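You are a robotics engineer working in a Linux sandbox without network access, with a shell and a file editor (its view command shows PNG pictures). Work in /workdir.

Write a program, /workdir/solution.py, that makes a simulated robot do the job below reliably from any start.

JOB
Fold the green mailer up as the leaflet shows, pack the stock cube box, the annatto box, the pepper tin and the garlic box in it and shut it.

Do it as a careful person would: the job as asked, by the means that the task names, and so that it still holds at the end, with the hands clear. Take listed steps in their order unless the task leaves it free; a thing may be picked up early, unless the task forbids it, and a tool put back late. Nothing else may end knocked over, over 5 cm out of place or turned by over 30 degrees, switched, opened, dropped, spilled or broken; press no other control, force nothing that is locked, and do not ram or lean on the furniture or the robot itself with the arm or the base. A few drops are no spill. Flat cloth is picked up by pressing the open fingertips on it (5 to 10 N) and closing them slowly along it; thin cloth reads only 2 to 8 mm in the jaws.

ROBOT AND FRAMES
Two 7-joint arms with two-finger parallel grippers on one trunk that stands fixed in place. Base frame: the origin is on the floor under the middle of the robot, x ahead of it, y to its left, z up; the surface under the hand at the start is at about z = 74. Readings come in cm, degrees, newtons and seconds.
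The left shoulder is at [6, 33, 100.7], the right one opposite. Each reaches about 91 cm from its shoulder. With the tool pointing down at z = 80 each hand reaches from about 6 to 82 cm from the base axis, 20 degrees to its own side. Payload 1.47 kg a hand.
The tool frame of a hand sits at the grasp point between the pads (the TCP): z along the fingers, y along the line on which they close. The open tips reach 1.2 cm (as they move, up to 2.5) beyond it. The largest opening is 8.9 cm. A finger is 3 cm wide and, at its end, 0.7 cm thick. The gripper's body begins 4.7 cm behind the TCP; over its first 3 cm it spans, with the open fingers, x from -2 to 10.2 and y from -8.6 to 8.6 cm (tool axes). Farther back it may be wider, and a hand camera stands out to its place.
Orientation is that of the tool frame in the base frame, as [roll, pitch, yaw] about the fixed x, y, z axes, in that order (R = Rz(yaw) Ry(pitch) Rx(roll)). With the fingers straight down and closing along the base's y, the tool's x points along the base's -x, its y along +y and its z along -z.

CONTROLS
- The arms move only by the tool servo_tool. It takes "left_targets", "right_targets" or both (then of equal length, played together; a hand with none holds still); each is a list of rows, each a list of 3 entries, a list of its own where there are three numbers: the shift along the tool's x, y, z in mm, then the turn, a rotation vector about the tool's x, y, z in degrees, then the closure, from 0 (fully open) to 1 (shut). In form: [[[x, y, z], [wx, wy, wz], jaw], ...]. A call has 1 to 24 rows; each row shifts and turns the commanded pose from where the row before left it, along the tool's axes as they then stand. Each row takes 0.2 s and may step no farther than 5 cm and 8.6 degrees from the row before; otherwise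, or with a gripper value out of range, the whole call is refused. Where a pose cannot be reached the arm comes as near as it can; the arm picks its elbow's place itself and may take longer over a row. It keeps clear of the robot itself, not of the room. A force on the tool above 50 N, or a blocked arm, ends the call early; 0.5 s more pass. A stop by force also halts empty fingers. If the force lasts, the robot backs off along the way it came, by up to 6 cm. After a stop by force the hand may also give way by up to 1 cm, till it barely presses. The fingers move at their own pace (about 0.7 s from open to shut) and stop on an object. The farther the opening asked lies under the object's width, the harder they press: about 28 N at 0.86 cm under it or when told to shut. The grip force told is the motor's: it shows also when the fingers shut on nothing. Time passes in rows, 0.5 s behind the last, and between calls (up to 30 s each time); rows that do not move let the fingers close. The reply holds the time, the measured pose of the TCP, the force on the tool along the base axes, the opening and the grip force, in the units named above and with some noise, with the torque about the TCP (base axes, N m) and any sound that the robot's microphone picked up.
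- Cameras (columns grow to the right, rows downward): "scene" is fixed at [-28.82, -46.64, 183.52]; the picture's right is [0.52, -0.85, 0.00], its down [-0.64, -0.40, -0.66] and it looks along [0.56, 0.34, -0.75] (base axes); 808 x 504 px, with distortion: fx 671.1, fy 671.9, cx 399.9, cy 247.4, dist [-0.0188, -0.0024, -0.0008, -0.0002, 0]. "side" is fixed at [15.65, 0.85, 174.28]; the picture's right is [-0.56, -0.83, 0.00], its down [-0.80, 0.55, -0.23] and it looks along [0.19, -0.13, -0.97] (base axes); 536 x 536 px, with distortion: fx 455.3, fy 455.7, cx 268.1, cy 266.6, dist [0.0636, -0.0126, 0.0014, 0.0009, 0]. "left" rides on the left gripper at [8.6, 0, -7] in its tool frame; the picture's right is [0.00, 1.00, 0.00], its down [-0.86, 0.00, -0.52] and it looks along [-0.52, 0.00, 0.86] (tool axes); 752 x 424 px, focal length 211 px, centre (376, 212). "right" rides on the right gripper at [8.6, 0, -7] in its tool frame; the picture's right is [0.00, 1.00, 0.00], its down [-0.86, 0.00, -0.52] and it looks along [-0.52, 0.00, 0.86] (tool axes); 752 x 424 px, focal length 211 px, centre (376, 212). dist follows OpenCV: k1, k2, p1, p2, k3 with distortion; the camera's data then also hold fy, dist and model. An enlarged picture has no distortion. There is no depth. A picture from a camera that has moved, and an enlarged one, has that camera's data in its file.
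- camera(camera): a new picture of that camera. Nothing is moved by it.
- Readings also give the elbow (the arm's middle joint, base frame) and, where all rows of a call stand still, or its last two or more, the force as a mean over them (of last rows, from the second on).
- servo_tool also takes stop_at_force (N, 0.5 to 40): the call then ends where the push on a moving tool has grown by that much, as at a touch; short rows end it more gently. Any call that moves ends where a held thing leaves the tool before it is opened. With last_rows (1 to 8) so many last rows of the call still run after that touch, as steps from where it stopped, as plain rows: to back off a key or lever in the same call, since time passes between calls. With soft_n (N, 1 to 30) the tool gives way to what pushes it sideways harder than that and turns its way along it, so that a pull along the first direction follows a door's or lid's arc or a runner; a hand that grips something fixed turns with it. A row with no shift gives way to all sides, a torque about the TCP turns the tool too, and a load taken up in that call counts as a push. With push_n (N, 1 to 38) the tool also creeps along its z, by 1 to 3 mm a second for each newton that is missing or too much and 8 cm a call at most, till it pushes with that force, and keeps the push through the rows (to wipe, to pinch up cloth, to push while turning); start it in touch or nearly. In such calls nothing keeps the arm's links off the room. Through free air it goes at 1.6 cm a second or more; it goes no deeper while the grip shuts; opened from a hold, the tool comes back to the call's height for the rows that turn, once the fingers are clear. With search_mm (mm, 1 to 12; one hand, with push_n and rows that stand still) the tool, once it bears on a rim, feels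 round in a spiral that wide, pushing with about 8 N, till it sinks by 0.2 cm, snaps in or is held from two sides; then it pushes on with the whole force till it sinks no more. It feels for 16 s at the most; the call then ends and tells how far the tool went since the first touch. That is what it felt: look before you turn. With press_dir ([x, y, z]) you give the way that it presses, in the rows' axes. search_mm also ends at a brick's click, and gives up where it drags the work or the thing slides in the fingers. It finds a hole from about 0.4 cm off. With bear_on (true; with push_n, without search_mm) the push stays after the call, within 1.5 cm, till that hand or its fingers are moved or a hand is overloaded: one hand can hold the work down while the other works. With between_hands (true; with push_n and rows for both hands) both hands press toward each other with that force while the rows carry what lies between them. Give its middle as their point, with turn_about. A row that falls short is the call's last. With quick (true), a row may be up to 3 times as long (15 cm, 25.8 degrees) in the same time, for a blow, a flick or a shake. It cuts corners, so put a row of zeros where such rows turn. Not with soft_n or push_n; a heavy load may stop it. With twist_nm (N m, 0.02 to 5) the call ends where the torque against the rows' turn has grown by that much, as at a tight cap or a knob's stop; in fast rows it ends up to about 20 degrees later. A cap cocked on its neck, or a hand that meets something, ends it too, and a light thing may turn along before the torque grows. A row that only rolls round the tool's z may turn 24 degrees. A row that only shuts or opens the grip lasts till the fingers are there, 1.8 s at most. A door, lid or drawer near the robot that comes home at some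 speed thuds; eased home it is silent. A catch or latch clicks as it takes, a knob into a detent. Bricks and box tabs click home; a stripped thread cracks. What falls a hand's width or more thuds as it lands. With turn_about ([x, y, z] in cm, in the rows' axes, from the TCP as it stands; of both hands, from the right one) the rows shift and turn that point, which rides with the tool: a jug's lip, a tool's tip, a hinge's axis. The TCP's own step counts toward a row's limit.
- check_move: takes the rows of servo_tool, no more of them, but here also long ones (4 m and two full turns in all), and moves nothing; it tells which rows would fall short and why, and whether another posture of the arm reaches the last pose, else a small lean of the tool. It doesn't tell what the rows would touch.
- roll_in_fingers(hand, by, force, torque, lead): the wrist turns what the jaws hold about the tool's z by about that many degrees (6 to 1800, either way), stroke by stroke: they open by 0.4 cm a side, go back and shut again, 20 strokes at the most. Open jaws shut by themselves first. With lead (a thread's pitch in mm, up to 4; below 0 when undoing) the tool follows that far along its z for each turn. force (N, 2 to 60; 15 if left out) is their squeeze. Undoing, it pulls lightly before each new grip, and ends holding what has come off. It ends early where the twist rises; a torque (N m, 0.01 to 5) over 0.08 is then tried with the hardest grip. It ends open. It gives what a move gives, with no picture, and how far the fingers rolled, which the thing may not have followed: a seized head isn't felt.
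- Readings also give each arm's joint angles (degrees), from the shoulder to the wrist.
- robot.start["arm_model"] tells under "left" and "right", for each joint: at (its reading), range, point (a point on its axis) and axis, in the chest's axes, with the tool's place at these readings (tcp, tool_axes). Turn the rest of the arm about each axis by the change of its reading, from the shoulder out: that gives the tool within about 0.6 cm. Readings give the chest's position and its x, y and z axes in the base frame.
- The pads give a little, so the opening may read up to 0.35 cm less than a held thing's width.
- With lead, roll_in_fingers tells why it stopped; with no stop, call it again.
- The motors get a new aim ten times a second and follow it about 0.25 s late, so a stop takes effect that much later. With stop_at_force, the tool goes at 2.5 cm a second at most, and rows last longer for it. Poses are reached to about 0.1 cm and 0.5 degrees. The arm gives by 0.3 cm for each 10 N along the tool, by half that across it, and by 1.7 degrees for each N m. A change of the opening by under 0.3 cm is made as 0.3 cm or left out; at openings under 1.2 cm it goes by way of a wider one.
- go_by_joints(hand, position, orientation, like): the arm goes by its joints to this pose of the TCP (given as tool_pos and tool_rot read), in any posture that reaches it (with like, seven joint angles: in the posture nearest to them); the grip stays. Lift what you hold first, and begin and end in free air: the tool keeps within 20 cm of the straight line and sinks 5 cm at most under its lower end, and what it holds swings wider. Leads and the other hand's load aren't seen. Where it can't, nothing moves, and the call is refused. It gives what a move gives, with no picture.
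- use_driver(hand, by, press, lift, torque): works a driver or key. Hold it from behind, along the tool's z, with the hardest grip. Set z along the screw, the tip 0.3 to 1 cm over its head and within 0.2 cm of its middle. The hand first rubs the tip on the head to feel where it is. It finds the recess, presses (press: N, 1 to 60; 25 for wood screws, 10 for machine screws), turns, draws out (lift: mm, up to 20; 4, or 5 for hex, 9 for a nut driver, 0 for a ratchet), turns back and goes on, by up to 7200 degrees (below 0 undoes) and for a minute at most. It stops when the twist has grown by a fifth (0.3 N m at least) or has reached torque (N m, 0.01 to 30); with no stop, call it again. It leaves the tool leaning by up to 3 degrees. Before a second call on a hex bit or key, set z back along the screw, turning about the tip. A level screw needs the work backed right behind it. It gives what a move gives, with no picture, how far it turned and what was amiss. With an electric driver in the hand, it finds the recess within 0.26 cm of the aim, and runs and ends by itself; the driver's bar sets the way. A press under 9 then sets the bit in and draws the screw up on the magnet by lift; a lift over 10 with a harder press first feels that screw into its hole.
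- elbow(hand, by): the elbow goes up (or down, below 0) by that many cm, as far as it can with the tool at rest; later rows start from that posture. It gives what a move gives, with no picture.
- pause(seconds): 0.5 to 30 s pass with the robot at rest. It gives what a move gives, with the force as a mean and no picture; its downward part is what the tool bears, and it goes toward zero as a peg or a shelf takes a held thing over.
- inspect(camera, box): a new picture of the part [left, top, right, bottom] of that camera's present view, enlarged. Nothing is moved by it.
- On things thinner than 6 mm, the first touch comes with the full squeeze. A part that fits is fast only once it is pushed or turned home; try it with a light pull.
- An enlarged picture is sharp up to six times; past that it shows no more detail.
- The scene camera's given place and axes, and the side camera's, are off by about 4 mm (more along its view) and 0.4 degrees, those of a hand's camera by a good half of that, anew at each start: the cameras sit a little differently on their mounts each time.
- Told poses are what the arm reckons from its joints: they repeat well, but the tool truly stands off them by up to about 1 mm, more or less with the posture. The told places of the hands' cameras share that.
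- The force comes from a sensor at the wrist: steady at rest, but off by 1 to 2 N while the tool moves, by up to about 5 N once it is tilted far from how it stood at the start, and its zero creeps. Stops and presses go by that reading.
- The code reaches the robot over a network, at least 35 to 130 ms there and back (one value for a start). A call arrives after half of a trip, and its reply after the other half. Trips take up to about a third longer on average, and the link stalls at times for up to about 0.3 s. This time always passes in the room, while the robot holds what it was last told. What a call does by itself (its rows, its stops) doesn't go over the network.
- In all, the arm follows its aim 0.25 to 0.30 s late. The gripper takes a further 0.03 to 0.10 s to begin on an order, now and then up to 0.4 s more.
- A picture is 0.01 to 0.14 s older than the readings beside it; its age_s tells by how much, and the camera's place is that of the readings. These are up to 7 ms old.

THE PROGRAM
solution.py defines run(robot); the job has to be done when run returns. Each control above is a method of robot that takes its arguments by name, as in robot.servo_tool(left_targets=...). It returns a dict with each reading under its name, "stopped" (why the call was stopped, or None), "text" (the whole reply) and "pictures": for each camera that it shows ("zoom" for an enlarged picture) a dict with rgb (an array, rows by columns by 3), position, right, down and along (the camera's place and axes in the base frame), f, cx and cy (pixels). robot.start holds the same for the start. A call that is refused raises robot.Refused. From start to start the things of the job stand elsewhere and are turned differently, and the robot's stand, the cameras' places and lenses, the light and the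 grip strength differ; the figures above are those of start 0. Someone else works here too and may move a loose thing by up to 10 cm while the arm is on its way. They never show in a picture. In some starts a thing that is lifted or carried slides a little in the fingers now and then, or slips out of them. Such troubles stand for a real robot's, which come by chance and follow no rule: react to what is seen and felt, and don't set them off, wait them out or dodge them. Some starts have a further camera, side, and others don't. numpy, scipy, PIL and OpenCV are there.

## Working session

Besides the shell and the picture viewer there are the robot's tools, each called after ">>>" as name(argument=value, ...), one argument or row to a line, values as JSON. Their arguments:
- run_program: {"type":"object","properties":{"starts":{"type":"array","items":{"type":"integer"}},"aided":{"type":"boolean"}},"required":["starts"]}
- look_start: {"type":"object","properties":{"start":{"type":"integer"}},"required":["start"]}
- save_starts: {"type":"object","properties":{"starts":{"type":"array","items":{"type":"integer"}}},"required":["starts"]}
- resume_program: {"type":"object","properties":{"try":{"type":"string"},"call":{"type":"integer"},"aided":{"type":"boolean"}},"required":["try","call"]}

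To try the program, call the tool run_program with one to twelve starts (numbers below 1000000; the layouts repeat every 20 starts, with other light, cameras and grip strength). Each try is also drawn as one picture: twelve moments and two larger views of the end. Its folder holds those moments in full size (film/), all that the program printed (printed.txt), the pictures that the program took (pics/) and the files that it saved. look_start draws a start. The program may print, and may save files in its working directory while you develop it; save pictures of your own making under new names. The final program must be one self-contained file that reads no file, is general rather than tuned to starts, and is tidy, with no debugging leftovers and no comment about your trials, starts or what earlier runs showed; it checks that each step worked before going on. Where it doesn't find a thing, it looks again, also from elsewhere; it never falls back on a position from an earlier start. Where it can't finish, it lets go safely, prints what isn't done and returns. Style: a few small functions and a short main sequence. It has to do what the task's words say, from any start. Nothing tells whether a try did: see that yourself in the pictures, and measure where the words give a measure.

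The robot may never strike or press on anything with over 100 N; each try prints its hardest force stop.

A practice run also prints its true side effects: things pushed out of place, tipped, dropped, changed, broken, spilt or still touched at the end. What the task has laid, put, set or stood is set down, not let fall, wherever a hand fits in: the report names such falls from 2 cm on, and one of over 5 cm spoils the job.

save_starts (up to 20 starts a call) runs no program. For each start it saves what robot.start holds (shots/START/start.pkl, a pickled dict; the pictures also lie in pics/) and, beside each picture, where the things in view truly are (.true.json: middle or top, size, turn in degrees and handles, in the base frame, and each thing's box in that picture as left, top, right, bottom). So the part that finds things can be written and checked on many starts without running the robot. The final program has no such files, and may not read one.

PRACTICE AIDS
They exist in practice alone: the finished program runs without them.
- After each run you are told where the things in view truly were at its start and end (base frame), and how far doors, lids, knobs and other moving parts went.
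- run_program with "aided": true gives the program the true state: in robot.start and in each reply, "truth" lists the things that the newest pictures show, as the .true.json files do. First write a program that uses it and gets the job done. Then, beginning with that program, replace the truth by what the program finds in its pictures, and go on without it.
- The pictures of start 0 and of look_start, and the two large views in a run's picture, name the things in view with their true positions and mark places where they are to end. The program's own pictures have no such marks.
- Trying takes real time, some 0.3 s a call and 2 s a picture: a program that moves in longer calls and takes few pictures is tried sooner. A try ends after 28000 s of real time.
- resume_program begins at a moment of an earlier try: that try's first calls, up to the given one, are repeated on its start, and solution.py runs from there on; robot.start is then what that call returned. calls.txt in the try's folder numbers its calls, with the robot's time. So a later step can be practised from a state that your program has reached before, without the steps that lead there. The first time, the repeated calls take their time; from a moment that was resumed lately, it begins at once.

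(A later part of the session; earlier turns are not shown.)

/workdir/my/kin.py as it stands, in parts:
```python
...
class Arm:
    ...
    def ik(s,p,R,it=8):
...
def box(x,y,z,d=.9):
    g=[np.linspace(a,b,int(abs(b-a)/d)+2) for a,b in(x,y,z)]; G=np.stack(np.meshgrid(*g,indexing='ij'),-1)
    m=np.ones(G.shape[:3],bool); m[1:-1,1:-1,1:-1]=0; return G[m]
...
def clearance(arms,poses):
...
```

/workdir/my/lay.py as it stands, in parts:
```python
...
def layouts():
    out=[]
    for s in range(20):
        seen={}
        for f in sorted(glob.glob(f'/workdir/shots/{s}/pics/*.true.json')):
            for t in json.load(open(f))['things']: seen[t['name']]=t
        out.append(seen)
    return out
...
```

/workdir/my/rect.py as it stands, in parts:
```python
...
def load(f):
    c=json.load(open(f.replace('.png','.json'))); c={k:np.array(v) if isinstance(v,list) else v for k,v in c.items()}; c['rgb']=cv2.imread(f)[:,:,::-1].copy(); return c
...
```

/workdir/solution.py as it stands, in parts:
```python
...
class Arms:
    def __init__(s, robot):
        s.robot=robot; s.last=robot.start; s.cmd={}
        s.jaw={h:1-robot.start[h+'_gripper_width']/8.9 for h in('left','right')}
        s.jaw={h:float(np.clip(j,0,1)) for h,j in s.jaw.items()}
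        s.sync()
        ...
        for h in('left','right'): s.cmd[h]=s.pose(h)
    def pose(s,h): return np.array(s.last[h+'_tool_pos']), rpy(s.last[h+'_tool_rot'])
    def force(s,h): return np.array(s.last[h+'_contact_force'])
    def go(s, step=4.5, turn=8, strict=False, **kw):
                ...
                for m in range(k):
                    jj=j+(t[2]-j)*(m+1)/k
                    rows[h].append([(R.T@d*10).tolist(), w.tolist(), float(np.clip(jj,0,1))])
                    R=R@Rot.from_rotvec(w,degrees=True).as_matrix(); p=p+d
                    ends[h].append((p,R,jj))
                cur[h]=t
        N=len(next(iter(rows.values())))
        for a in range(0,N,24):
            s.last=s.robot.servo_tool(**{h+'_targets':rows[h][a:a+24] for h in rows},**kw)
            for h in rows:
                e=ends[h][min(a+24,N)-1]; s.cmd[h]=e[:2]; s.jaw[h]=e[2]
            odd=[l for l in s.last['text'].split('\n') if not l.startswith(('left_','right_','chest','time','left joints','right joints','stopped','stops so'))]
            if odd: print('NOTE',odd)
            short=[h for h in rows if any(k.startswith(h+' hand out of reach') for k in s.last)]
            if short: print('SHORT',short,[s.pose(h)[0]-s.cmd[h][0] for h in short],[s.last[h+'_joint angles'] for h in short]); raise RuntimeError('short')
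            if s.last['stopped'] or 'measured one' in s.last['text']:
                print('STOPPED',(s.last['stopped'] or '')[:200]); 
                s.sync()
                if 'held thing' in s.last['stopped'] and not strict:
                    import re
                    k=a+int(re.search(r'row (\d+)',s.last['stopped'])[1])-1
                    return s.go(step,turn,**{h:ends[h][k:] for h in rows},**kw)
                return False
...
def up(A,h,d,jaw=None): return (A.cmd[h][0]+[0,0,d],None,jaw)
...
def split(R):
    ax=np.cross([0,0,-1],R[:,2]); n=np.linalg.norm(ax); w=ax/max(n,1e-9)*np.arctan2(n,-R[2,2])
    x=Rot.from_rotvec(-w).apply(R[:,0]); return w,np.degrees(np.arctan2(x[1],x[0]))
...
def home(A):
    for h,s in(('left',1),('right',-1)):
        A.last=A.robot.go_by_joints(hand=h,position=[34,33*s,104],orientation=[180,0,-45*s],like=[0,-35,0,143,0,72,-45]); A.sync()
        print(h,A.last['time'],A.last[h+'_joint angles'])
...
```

```bash
cd /workdir
cat > my/p1_rig.py <<'E'
"""Fold the green mailer, pack the four seasonings in it and shut it.

Lengths are in cm, angles in degrees, forces in newtons. The mailer's frame lies on the table under the
middle of its floor: u points to the lid, v to the left, h up.
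"""
import re

import cv2
import numpy as np
from scipy.spatial.transform import Rotation

U, V, UP = np.eye(3)
LEFT, RIGHT = 1, -1
NAME = {LEFT: "left", RIGHT: "right"}
STAY = (None, None, None)
HALF = 0.15  # half of the card's thickness
SPAN = 8.88  # the largest opening of the jaws


class Failed(Exception):
    """A step did not work."""


def turn(axis, angle):
    return Rotation.from_rotvec(np.asarray(axis) * angle, degrees=True).as_matrix()


def wrap(angle, period=360):
    return (angle + period / 2) % period - period / 2


def heading(vector):
    return np.degrees(np.arctan2(vector[1], vector[0]))


def tool(camera, lean_u=0, lean_v=0):
    """Axes of a tool that points down, by the heading of its camera and the lean of its top."""
    return turn(U, -lean_v) @ turn(V, lean_u) @ turn(UP, camera) @ np.diag([1.0, -1, -1])


def tip(width=0, finger=0):
    """The end of the fingers in the tool's frame: their middle, or the pad of finger +1 or -1."""
    reach = np.interp(width, [0, 1.3, 2.7, 4.4, 5.8, 7.1, 8, SPAN], [2.47, 2.54, 2.53, 2.38, 2.16, 1.85, 1.57, 1.22])
    return np.array([0, finger * width / 2, reach])


def lean_and_heading(axes):
    axis = np.cross(-UP, axes[:, 2])
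    size = max(np.linalg.norm(axis), 1e-9)
    lean = axis / size * np.degrees(np.arctan2(size, -axes[2, 2]))
    return lean, heading(turn(lean, -1) @ axes[:, 0])


def between(start, end, step):
    """Poses (position, axes, opening) that lead from one pose to another, a row apart."""
    spin = Rotation.from_matrix(start[1].T @ end[1]).as_rotvec(degrees=True)
    rows = int(max(np.linalg.norm(end[0] - start[0]) / step, np.linalg.norm(spin) / 8)) + 1
    return [(start[0] + (end[0] - start[0]) * t, start[1] @ turn(spin, t), start[2] + (end[2] - start[2]) * t)
            for t in np.linspace(0, 1, rows + 1)[1:]]


class Arms:
    """Moves the hands through poses in the base frame, and keeps track of what they were last told."""

    def __init__(self, robot):
        self.robot, self.reply = robot, robot.start
        self.shoulder = {s: np.array(robot.start["arm_model"][NAME[s]]["point"][0]) for s in NAME}
        self.aim = {s: (*self.pose(s), float(self.read(s, "gripper_width"))) for s in NAME}
        self.zero = {s: np.zeros(3) for s in NAME}

    def read(self, side, what):
        return np.array(self.reply[f"{NAME[side]}_{what}"])

    def pose(self, side):
        axes = Rotation.from_euler("xyz", self.read(side, "tool_rot"), degrees=True).as_matrix()
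        return self.read(side, "tool_pos"), axes

    def sync(self):
        self.aim = {s: (*self.pose(s), self.aim[s][2]) for s in NAME}

    def rows(self, side, poses):
        return [[(a[1].T @ (b[0] - a[0]) * 10).tolist(),
                 Rotation.from_matrix(a[1].T @ b[1]).as_rotvec(degrees=True).tolist(),
                 float(np.clip(1 - b[2] / SPAN, 0, 1))] for a, b in zip([self.aim[side]] + poses, poses)]

    def play(self, paths, step=4.5, **options):
        """Runs each hand through its poses; None keeps a part of a pose. False if a touch ended the move."""
        poses = {}
        for side, path in paths.items():
            poses[side], last = [], self.aim[side]
            for pose in path:
                pose = tuple(old if new is None else new for old, new in zip(last, pose))
                poses[side] += between(last, pose, step)
                last = pose
        count = max(map(len, poses.values()))
        poses = {s: p + p[-1:] * (count - len(p)) for s, p in poses.items()}
        for first in range(0, count, 24):
            part = {s: p[first:first + 24] for s, p in poses.items()}
            self.reply = self.robot.servo_tool(**{f"{NAME[s]}_targets": self.rows(s, part[s]) for s in part}, **options)
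            self.aim.update({s: p[-1] for s, p in part.items()})
            stopped, short = self.reply["stopped"], re.search(r".*out of reach.*", self.reply["text"])
            if stopped or short:
                wanted = self.aim
                self.sync()
                if stopped and "held thing" in stopped:
                    done = first + int((re.findall(r"row (\d+)", stopped) or [1])[0]) - 1
                    return self.play({s: poses[s][done:] if s in poses else [wanted[s]] for s in NAME}, **options)
                if stopped and "as was asked" in stopped:
                    return False
                raise Failed(stopped or short[0])
        return True

    def go(self, side, *path, **options):
        return self.play({side: path}, **options)

    def shift(self, side, by, width=None, rest=0, **options):
        return self.go(side, (self.aim[side][0] + by, None, width), *[STAY] * rest, **options)

    def route(self, side, goal, height=0):
        """Up to a height, across and down to the goal, turning the way round that the wrist's range allows."""
        ends, leans, headings = [], [], []
        for (place, axes, _), roll in ((self.aim[side], side * self.read(side, "joint angles")[6]), (goal, -20 * side)):
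            lean, angle = lean_and_heading(axes)
            near = heading(place - 24 * axes[:, 2] - self.shoulder[side]) + roll
            ends.append(np.r_[place[:2], max(place[2], height)])
            leans.append(lean)
            headings.append(near + wrap(angle - near))
        return [(w @ ends, turn(w @ leans, 1) @ tool(w @ headings), goal[2] if w[1] else None)
                for w in np.linspace([1, 0], [0, 1], 4)] + [goal]

    def fly(self, side, goal, height=0):
        self.go(side, *self.route(side, goal, height), STAY, STAY)
        self.zero[side] = self.read(side, "contact_force")

    def excess(self, side, force):
        """By how much the force on the hand, since its last flight, is over the one given."""
        return self.read(side, "contact_force") - self.zero[side] - force

    def bear(self, side, force, tries=4):
        """Moves a hand that touches something until it feels the given force."""
        for _ in range(tries):
            excess = self.excess(side, force)
            if np.linalg.norm(excess) < 0.14 * np.linalg.norm(force):
                break
            self.shift(side, excess * [0.045, 0.045, 0.035], rest=2, step=0.3)

    def wait(self, seconds):
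        self.reply = self.robot.pause(seconds=seconds)

    def unwind(self, side):
        """Brings the arm to its own side with the elbow up."""
        self.reply = self.robot.go_by_joints(hand=NAME[side], position=[34, 33 * side, 106],
                                             orientation=[180, 0, -90 * side], like=[0, -35, 0, 140, 0, 75, -90])
        self.sync()


E
cat > my/p3_fold.py <<'E'
class Crease:
    """A crease in the mailer's frame: a point on it, the way its flap runs when flat, and the way it folds."""

    def __init__(self, point, flat, fold=UP):
        self.point, self.flat, self.fold = np.array(point, float), flat, fold
        self.axis = np.cross(flat, fold)

    def along(self, angle):
        return turn(self.axis, angle) @ self.flat

    def at(self, angle, radius, behind=0):
        return self.point + radius * self.along(angle) - behind * self.along(angle + 90)


BALL = np.array([0, 0, 2.07])  # the middle of the shut fingertips, in the tool's frame


def bulge(axes, way):
    """How far the shut fingertips stand out from their middle in a direction."""
    x, y, z = np.abs(axes.T @ way)
    return max(1.15 * x + 0.68 * y + 0.4 * np.hypot(x, z), 0.8 * x + 1.3 * y - 0.52 * z)


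def behind_flap(box, crease, angle, length, depth, axes, gap=0):
    """The pose of shut fingers that hold a flap at an angle, reaching past its edge by a depth."""
    face = max(angle, heading([-axes[:, 2] @ crease.flat, -axes[:, 2] @ crease.fold]))
    way = crease.along(face + 90)
    middle = crease.at(angle, length, HALF) - depth * crease.along(face) - (bulge(axes, way) + gap) * way
    return box.pose(middle, axes, 0, BALL)


def press(arms, box, side, u, v, axes, width, force):
    """Holds the flat card down with the fingertips."""
    clear = 0.6
    arms.fly(side, box.pose([u, v, 2 * HALF + bulge(axes, UP) + clear], axes, width, tip(width) - 0.4 * UP), box.over(11))
    inward = turn(UP, heading(arms.shoulder[side] - arms.aim[side][0])) @ U
    touch = arms.aim[side][0] - clear * UP
    arms.go(side, (touch, None, None), (touch + force * (0.026 * inward - 0.04 * UP), None, None), STAY, STAY, step=0.4)
    arms.bear(side, force * UP, 2)


def let_go(arms, side):
    """Eases a hand's push off and lifts it."""
    place = arms.pose(side)[0]
    arms.go(side, (place, None, None), (place + 2 * UP, None, None), step=1)


def peel(arms, box, side, crease, length, camera, force, top, follow):
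    """Lifts a flap that lies flat: a pad pushes on its edge and takes it along the arc by friction."""
    width, axes = 6.4, turn(crease.axis, -3) @ tool(camera)
    pad = tip(width, np.sign(axes[:, 1] @ crease.flat))
    edge = crease.at(0, length) - HALF * UP
    arms.fly(side, box.pose(edge + 0.5 * crease.flat + UP, axes, width, pad), box.over(11))
    arms.go(side, *[box.pose(edge + out * crease.flat - 0.08 * UP, axes, width, pad) for out in (0.5, -0.03 * force)],
            STAY, STAY, step=0.3)
    arms.bear(side, box.axes @ (force * crease.flat + 1.5 * UP))
    pivot, axis = box.place + box.axes @ crease.point, box.axes @ crease.axis
    for _ in range(12):
        place, axes = arms.pose(side)
        spoke = place + axes @ pad - pivot
        angle = heading([spoke @ box.axes @ crease.flat, spoke[2] + HALF])
        out = box.axes @ crease.along(angle)
        excess = arms.excess(side, force * out) @ out
        note(arms, box, f'peel {angle:.0f} r{np.linalg.norm(spoke):.2f} ex{excess:.1f}')#DEV
        if angle > top - 3 or excess < -0.7 * force:
            break
        more = min(8, top - angle)
        lag = arms.aim[side][0] - place + 0.045 * excess * out
        axes = turn(axis, follow * more) @ arms.aim[side][1]
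        arms.go(side, (pivot + turn(axis, more) @ spoke - axes @ pad + lag, axes, None), STAY, STAY, step=0.35)
    arms.wait(4)
    arms.shift(side, 3 * box.axes @ crease.along(angle), step=0.6)


def park(arms, box, *sides):
    """Lifts the hands to their own sides of the mailer."""
    arms.play({s: arms.route(s, box.pose([-1, 15 * s, 24], tool(-110 * s), SPAN), box.over(25)) for s in sides or NAME})


def raise_front(arms, box):
    """Folds the front wall over as far as it goes, so that it springs back to about upright."""
    crease = Crease([-5.4, -6.5, HALF], -U)
    press(arms, box, LEFT, 2.6, -6.5, tool(0, 35, 5), 0, 25)
    if box.angle["front"] < 14:
        peel(arms, box, RIGHT, crease, 5.77, 90, 12, 44, 0.4)
    axes = tool(90, -12, -15)
    arc = [behind_flap(box, crease, a, 5.77, np.interp(a, [20, 60], [1.1, 1.4]), axes) for a in np.linspace(20, 143, 14)]
    arms.fly(RIGHT, behind_flap(box, crease, 20, 5.77, 1.1, axes, 0.8))
    for k in range(0,14,2): arms.go(RIGHT, *arc[k:k+2], step=0.6); note(arms, box, k)#DEV
    arms.wait(12)
    note(arms, box, 'held')#DEV
    arms.go(RIGHT, *arc[:4:-2])
    let_go(arms, LEFT)


def crease_back(arms, box):
    """Starts the back wall's fold: it is held flat while the floor is swung up by the front wall."""
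    crease = Crease([5.4, -6, HALF], -U)
    rest = box.angle["front"]

    def grip(angle, width=0):
        wall = rest + 0.7 * angle
        return box.pose(crease.at(angle, 10.8) + 3.2 * crease.along(wall), tool(90, wall - 90), width, tip())

    press(arms, box, LEFT, 9.2, -4, tool(0, 25, 20), 0, 15)
    arms.fly(RIGHT, grip(0, 3), box.over(11))
    arms.go(RIGHT, grip(0))
    arms.go(RIGHT, *[grip(a) for a in np.linspace(0, 58, 10)], step=1)
    arms.wait(8)
    note(arms, box, 'held')#DEV
    arms.go(RIGHT, grip(45), grip(30), step=1)
    let_go(arms, LEFT)
    park(arms, box, LEFT)
    arms.go(RIGHT, grip(20), grip(10), grip(0), step=1)
    arms.go(RIGHT, grip(0, 3))


def raise_back(arms, box):
    """Folds the back wall over by the lid, so that it springs back to about upright."""
    crease, axes = Crease([5.4, -4, HALF], U), tool(-90, 20, 25)
    press(arms, box, RIGHT, 0, -18.5, tool(90, 0, -35), 7, 18)
    first = box.angle["back"] - 4
    arc = [behind_flap(box, crease, a, 21.35, np.interp(a, [90, 135], [2.2, 11.5]), axes)
           for a in np.linspace(first, 142, 20)]
    arms.fly(LEFT, behind_flap(box, crease, first, 21.35, 2.2, axes, 1), box.over(26))
    for k in range(0,20,4): arms.go(LEFT, *arc[k:k+4], step=1.5); note(arms, box, k)#DEV
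    arms.wait(12)
    note(arms, box, 'held')#DEV
    arms.go(LEFT, *[behind_flap(box, crease, a, 21.35, d, axes) for a, d in ((125, 8), (110, 5), (95, 2), (72, 1))], step=2.5)
    let_go(arms, RIGHT)


def hold_side(arms, box, side):
    """Holds the mailer by one side: by its double wall if that stands, else astride its crease."""
    press(arms, box, side, -1, 9 * side, tool(180), 6, 18)


def fold_ear(arms, box, side, end):
    """Pushes the ear of the front (-1) or back (1) wall round, so that it springs back to about square."""
    crease, axes = Crease([5.7 * end, 9 * side, 2.3], side * V, -end * U), tool(180, 0, 40 * side)
    arc = [behind_flap(box, crease, a, 4.95, np.interp(a, [0, 70], [0.9, 1.6]), axes) for a in np.linspace(0, 165, 16)]
    start = behind_flap(box, crease, 0, 4.95, 0.9, axes, 0.7)
    arms.fly(side, (start[0] - 3 * start[1][:, 2], start[1], 0), box.over(11))
    arms.go(side, start, step=1)
    for k in range(0,16,4): arms.go(side, *arc[k:k+4], step=1); note(arms, box, k)#DEV
    arms.wait(2)
    arms.go(side, *arc[:5:-2])
    arms.shift(side, -7 * start[1][:, 2])


def roll_side(arms, box, side):
    """Raises a side wall, rolls its inner half over the ears and squeezes it home."""
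    peel(arms, box, side, Crease([0, 15.4 * side, HALF], side * V), 5.97, 180, 8, 62, 0.55)


E
cat > my/p2_truth.py <<'E'
import builtins
np.set_printoptions(precision=1, suppress=True, linewidth=200)
def print(*a):
    with open('log.txt','a') as f: builtins.print(*a,file=f)
def truth(r): return {t['name'].replace('green mailer ',''):t for t in r.get('truth',[])}
KEY={'front wall':'front','back wall':'back','lid':'lid','tuck flap':'tuck'}
for s_ in NAME: KEY.update({f'{NAME[s_]} {a}':(b,s_) for a,b in{'front ear':'front ear','back ear':'back ear','outer wall':'outer','wall top':'top','inner wall':'inner','lid wing':'wing'}.items()})
def short(k): return k if isinstance(k,str) else NAME[k[1]][0].upper()+''.join(w[0] for w in k[0].split())
def note(arms,box,tag):
    T=truth(arms.reply); m=T.get('green mailer'); o=[tag,'t%.0f'%arms.reply['time']]
    now={short(KEY[n]):t['now'] for n,t in T.items() if 'now' in t}; old=note.__dict__
    o+=[f'{k}={a:.0f}' for k,a in now.items() if abs(a-old.get(k,0))>1.5]; old.update({k:a for k,a in now.items() if abs(a-old.get(k,0))>1.5})
    o+=[f'F{NAME[s][0]}{box.axes.T@arms.excess(s,0)}' for s in NAME if np.linalg.norm(arms.excess(s,0))>.9]
    if m: o+=['M',box.axes.T@(m['centre']-box.place),'%.0f'%wrap(m['yaw']+90-heading(box.axes[:,0])),m['tilt'] or '']
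    print(*o)
class Mailer:
    def __init__(s): s.angle={k:0. for k in KEY.values()}
    def pose(s,point,axes,width=0,at=None):
        axes=s.axes@axes; return s.place+s.axes@point-axes@(tip(width) if at is None else at),axes,width
    def over(s,h): return s.place[2]+h
    def take(s,r):
        T=truth(r)
        if 'green mailer' in T: m=T['green mailer']; s.place=np.r_[m['centre'][:2],74.]; s.axes=turn(UP,m['yaw']+90)
        s.angle.update({KEY[n]:t['now'] for n,t in T.items() if 'now' in t})
def look(arms,box,last=LEFT):
    park(arms,box)
    for s in(-last,last): box.take(arms.robot.camera(camera=NAME[s]))
    print('LOOK',getattr(arms.robot,'n',0),'t%.0f'%arms.reply['time'],box.place[:2],'%.0f'%heading(box.axes[:,0]),*[f'{short(k)}={a:.0f}' for k,a in box.angle.items() if abs(a)>1.5],[arms.read(s,'joint angles')[[0,2]].round().tolist() for s in NAME])
class Spy:
    def __init__(s,r): s.r=r; s.start=r.start; s.n=0; s.Refused=r.Refused
    def __getattr__(s,k):
        def f(**kw):
            r=getattr(s.r,k)(**kw); s.n+=1
            if r.get('stopped'): print('  STOP',s.n,r['stopped'][8:75])
            for l in r.get('text','').split('\n'):
                if 'sound' in l.lower() or 'click' in l.lower(): print('  HEARD',s.n,repr(l[:160]))
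            return r
        return f
def run(robot):
    import traceback
    arms=Arms(Spy(robot)); box=Mailer(); box.take(robot.start)
    if not hasattr(box,'place'): box.take(robot.camera(camera='scene'))
    try: main(arms,box)
    except Exception: print(''.join(l for l in traceback.format_exc().splitlines(True) if '^^' not in l and 'File' not in l)[-600:],[arms.read(s,'joint angles').round() for s in NAME]); note(arms,box,'fail')
E
cat > my/mock.py <<'E'
import sys,pickle,inspect; sys.path.insert(0,'/workdir/my')
from kin import *; from lay import layouts
G={}; exec(open('/workdir/solution.py').read(),G); G['print']=lambda *a:None; G['note']=lambda *a:None
G['Arms'].excess=lambda s,side,f:np.zeros(3)
class Mock:
    Refused=RuntimeError
    def __init__(s,n,L):
        s.start=pickle.load(open(f'/workdir/shots/{n}/start.pkl','rb')); s.start['truth']=list(L.values()); s.arms={h:Arm(h) for h in('left','right')}; s.n=n; s.t=0; s.out={}; s.k=0
        s.pose={h:(np.array(s.start[h+'_tool_pos']),np.diag([-1.,1,-1]),0) for h in s.arms}
    def rep(s):
        r={'stopped':None,'text':'','time':s.t,'truth':s.start['truth']}
        for h,(p,R,j) in s.pose.items(): r.update({h+'_tool_pos':p,h+'_tool_rot':Rot.from_matrix(R).as_euler('xyz',degrees=True),h+'_contact_force':np.zeros(3),h+'_gripper_width':max(8.88*(1-j),s.__dict__.get('w',0)),h+'_joint angles':s.arms[h].q})
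        return r
    def pause(s,seconds): s.t+=seconds; return s.rep()
    def camera(s,camera): return {}
    def go_by_joints(s,hand,position,orientation,like):
        R=Rot.from_euler('xyz',orientation,degrees=True).as_matrix(); s.pose[hand]=(np.array(position,float),R,s.pose[hand][2]); s.arms[hand].q=np.array(like,float); s.arms[hand].ik(s.pose[hand][0],R,20); return s.rep()
    def servo_tool(s,**kw):
        names=[f.function for f in inspect.stack(0)]; names=[n for n in names[1:names.index('main')] if n not in('play','go','shift','<lambda>','attempt')][::-1]; tag='/'.join(names[:2])
        rows={h:kw[h+'_targets'] for h in s.arms if h+'_targets' in kw}; tag+=':'+''.join(h[0] for h in rows); N=len(next(iter(rows.values()))); s.t+=.2*N+.6
        o=s.out.setdefault(tag,{})
        for i in range(N):
            for h in rows:
                p,R,_=s.pose[h]; d,w,j=rows[h][i]; s.pose[h]=(p+R@d/10,R@Rot.from_rotvec(w,degrees=True).as_matrix(),j); s.k+=np.linalg.norm(d)/10+np.linalg.norm(w)/3
            if s.k<5 and i<N-1: continue
            s.k=0; c={}
            for h in rows:
                a=s.arms[h]; c[h[0]+'ik']=6.3-a.ik(*s.pose[h][:2])*4; m=np.minimum(a.q-a.rng[:,0],a.rng[:,1]-a.q); c[f'{h[0]}J{m.argmin()+1}']=m.min()+2
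            c.update(clearance(s.arms,s.pose)); c['hands']+=3; c['lhand-own']+=1; c['rhand-own']+=1
            for k,v in c.items():
                if v<5.5: o[k]=min(o.get(k,9),v-5.5)
        return s.rep()
Ls=layouts(); res={}
for n in map(int,sys.argv[1:]) if sys.argv[1:] else (2,8,9,13,14,17,18,19):
    m=Mock(n,Ls[n]); box=G['Mailer'](); box.take(m.start); G['MOCK']=m; G['main'](G['Arms'](m),box)
    for t,o in m.out.items():
        for k,v in o.items(): res.setdefault(t,{}).setdefault(k,[]).append(f'{n}:{v:.1f}')
for t,o in res.items(): print(t,'|'.join(k+' '+' '.join(v) for k,v in o.items()))
print('time',m.t)
E
cat > my/mk.sh <<'E'
cd /workdir; cat my/p1_rig.py my/p2_truth.py my/p3_fold.py my/$1.py > solution.py
E
cat > my/m1.py <<'E'
def main(arms,box):
    mock='MOCK' in globals()
    for s in NAME: arms.unwind(s)
    look(arms,box)
    raise_front(arms,box); look(arms,box)
    if mock: box.angle['front']=82
    crease_back(arms,box); look(arms,box)
    if mock: box.angle['back']=25
    raise_back(arms,box); look(arms,box)
    for s in(LEFT,RIGHT):
        hold_side(arms,box,-s)
        for e in(1,-1): fold_ear(arms,box,s,e)
        let_go(arms,-s); look(arms,box,-s)
    if mock:
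      for s in(LEFT,RIGHT):
        hold_side(arms,box,-s); roll_side(arms,box,s); let_go(arms,-s); look(arms,box)
E
sh my/mk.sh m1; time python3 my/mock.py
```

```text
look/park:lr lhand-arm 2:-2.1 8:-1.8 9:-2.2 13:-1.8 14:-2.1 17:-1.6 18:-2.0 19:-2.2|hands 2:-0.9 8:-0.9 9:-0.9 13:-0.9 14:-0.9 17:-0.9 18:-0.9 19:-0.9|rik 2:-203.6 8:-6.6 17:-1.3 19:-230.2|rJ1 2:-3.5 8:-3.5|rJ7 2:-3.5 17:-3.5|lik 2:-4.8 9:-28.6 13:-20.9 17:-78.4 19:-740.8|lJ7 2:-3.5 9:-3.5|rhand-arm 2:-5.3 9:-7.4 13:-2.4 14:-5.6 19:-6.2|lhand-own 8:-4.1 13:-1.0 19:-2.7|arms 9:-7.8 13:-4.3 14:-5.1 17:-1.1 18:-0.8 19:-4.4|lJ5 13:-3.5|lJ2 17:-3.5 19:-3.5|lJ4 17:-3.5 19:-3.5|rJ4 19:-3.5|lJ1 19:-3.5
raise_front/press:l rhand-arm 2:-5.7 8:-1.5 9:-7.4 13:-0.8 14:-3.4 18:-3.4 19:-9.5|arms 2:-2.1 9:-3.3 14:-0.3 19:-3.8
raise_front/peel:r arms 2:-4.0 9:-5.6 14:-1.9 18:-1.6 19:-7.7|rhand-arm 2:-4.9 8:-1.0 9:-6.1 13:-0.5 14:-2.8 18:-2.7 19:-7.4|lhand-arm 2:-3.2 8:-3.0 9:-3.2 13:-3.0 14:-3.2 17:-2.7 18:-3.2 19:-3.2|hands 2:-1.4 8:-1.2 9:-1.4 13:-1.1 14:-1.4 17:-0.9 18:-1.3 19:-1.3
raise_front:r lhand-arm 2:-2.4 8:-2.2 9:-2.5 13:-2.1 14:-2.4 17:-1.8 18:-2.4 19:-2.5|hands 2:-0.2 9:-0.2 14:-0.2 18:-0.2 19:-0.2|rhand-arm 14:-1.1
crease_back/press:l rhand-arm 2:-1.6 9:-3.2 19:-4.2
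crease_back/fly:r rhand-arm 2:-0.2 9:-1.8 19:-5.3|arms 9:-1.1 19:-3.4
crease_back:r arms 2:-7.1 8:-5.7 9:-7.2 13:-3.3 14:-7.0 17:-3.7 18:-1.9 19:-5.2|rhand-arm 2:-5.9 8:-4.7 9:-6.0 13:-4.1 14:-5.8 17:-3.9 18:-5.2 19:-5.9|lhand-arm 2:-2.9 8:-2.8 9:-2.9 13:-0.9 14:-2.9 17:-2.6 19:-0.2|hands 2:-1.1 8:-0.9 9:-1.1 13:-0.9 14:-1.0 17:-0.7 18:-1.0 19:-1.1|rik 13:-17.0 18:-32.6 19:-178.7|rJ4 19:-3.5
crease_back/let_go:l arms 2:-1.0 9:-1.8 19:-1.5|rhand-arm 2:-0.0 9:-0.5 19:-1.5
crease_back/park:l lhand-arm 2:-5.1 8:-5.0 9:-5.1 13:-4.9 14:-5.1 17:-4.8 18:-5.1 19:-1.6|hands 2:-2.3 8:-2.3 9:-2.3 13:-2.3 14:-2.3 17:-2.2 18:-2.3 19:-2.3
raise_back/press:r rik 2:-18.1 19:-232.1|rJ1 2:-3.5|rJ4 19:-3.5|rJ2 19:-3.5
hold_side/press:r rik 2:-172.7 17:-0.2 19:-180.2|rJ1 2:-3.5|rJ7 17:-3.5|rJ4 19:-3.5
let_go:r rik 2:-168.3 19:-177.6|rJ1 2:-3.5|lhand-own 8:-4.1 13:-0.9|arms 9:-3.6 13:-2.6 14:-3.7 17:-0.8 19:-3.6|rhand-arm 9:-2.6 13:-2.0 14:-2.6 19:-7.6|rJ7 17:-2.1|rJ4 19:-3.5
hold_side/press:l lJ7 2:-3.5 9:-3.5 18:-0.3|lik 2:-1.8 9:-34.2 19:-371.2|rhand-arm 9:-1.2|lJ4 19:-3.5|lhand-own 19:-2.3|lJ2 19:-3.5|lJ1 19:-3.5|arms 19:-3.5
fold_ear/fly:r rik 2:-50.7 8:-67.8 9:-57.4 13:-2.4 14:-25.2 19:-234.8|rJ1 2:-3.5|rJ7 2:-3.5 8:-3.5 9:-3.5 13:-3.5 14:-3.5 18:-2.9|rJ4 19:-3.5|lhand-own 19:-2.0
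fold_ear:r rJ1 2:-3.5|rik 2:-55.1 8:-76.4 9:-54.6 19:-248.1|rJ7 8:-3.5 9:-3.5|rJ4 19:-3.5|lhand-own 19:-2.0
roll_side/peel:l lik 2:-66.0 9:-33.2 13:-7.0 18:-29.0 19:-740.4|lJ7 2:-3.5 9:-3.5 18:-3.5|lJ4 8:-3.1 19:-3.5|lhand-own 8:-0.7|arms 8:-0.3 9:-2.6 13:-4.0 14:-4.5 17:-1.6 18:-0.4 19:-3.6|rhand-arm 9:-1.9 13:-3.0 14:-3.2 17:-0.0 19:-8.7|lJ5 13:-3.5|lJ1 19:-3.5|lJ2 19:-3.5
roll_side/peel:r rik 2:-212.5 17:-28.6 19:-198.4|rJ1 2:-3.5|arms 13:-0.8 18:-2.4 19:-12.8|rJ7 17:-3.5|rJ4 19:-3.5|rhand-arm 19:-10.3
fold_ear/fly:l lJ4 8:-3.5 13:-3.5 17:-3.5 19:-3.5|lhand-own 8:-9.4 13:-8.7 19:-1.9|lik 8:-32.1 13:-132.7 17:-55.6 19:-156.7|lJ2 13:-3.5 19:-3.5|lJ1 13:-3.5
fold_ear:l lik 8:-63.0 13:-266.5 17:-157.0 19:-145.6|lJ4 8:-3.5 17:-3.5|lhand-own 8:-7.7 13:-9.3 19:-2.2|lJ3 13:-3.5|lJ2 13:-3.5 19:-3.5|lJ6 13:-3.5
raise_back/fly:l lik 9:-17.3 18:-16.2 19:-56.4
let_go:l lik 9:-28.7 19:-194.1|lJ7 9:-3.5|arms 13:-0.4 18:-0.9 19:-7.0|lJ2 19:-3.5|lhand-own 19:-2.1|rhand-arm 19:-8.7
raise_front/fly:r rhand-arm 14:-2.1|arms 19:-1.4
raise_back:l lik 19:-157.8|lJ4 19:-3.5
raise_back/let_go:r rik 19:-231.3|rJ4 19:-3.5
time 313.5999999999998
real	0m31.396s
user	0m30.882s
sys	0m0.184s
```

```bash
cd /workdir; ls; ls my runs
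```

```text
my
pics
runs
shots
solution.py
start0
my:
blank.png
e1.py
e10.py
e11.py
e12.py
e13.py
e2.py
e3.py
e4.py
e5.py
e6.py
e7.py
e8.py
e9.py
grip.py
kin.py
lay.py
lib0.py
m.png
m1.py
mk.sh
mock.py
mont.py
p1_rig.py
p2_truth.py
p3_fold.py
rect.py
scenes0.png
scenes1.png

runs:
002_start3
003_start3
004_start3
005_start3
006_start3
007_start3
008_start3
009_start3
010_start3
011_start3
012_start3
013_start3
014_start3
015_start15
016_start15
017_start15
018_start15
019_start3
020_start3
021_start3
022_start3
023_start3
024_start3
025_start3
026_start3
027_start3
028_start15
029_start15
030_start15
```

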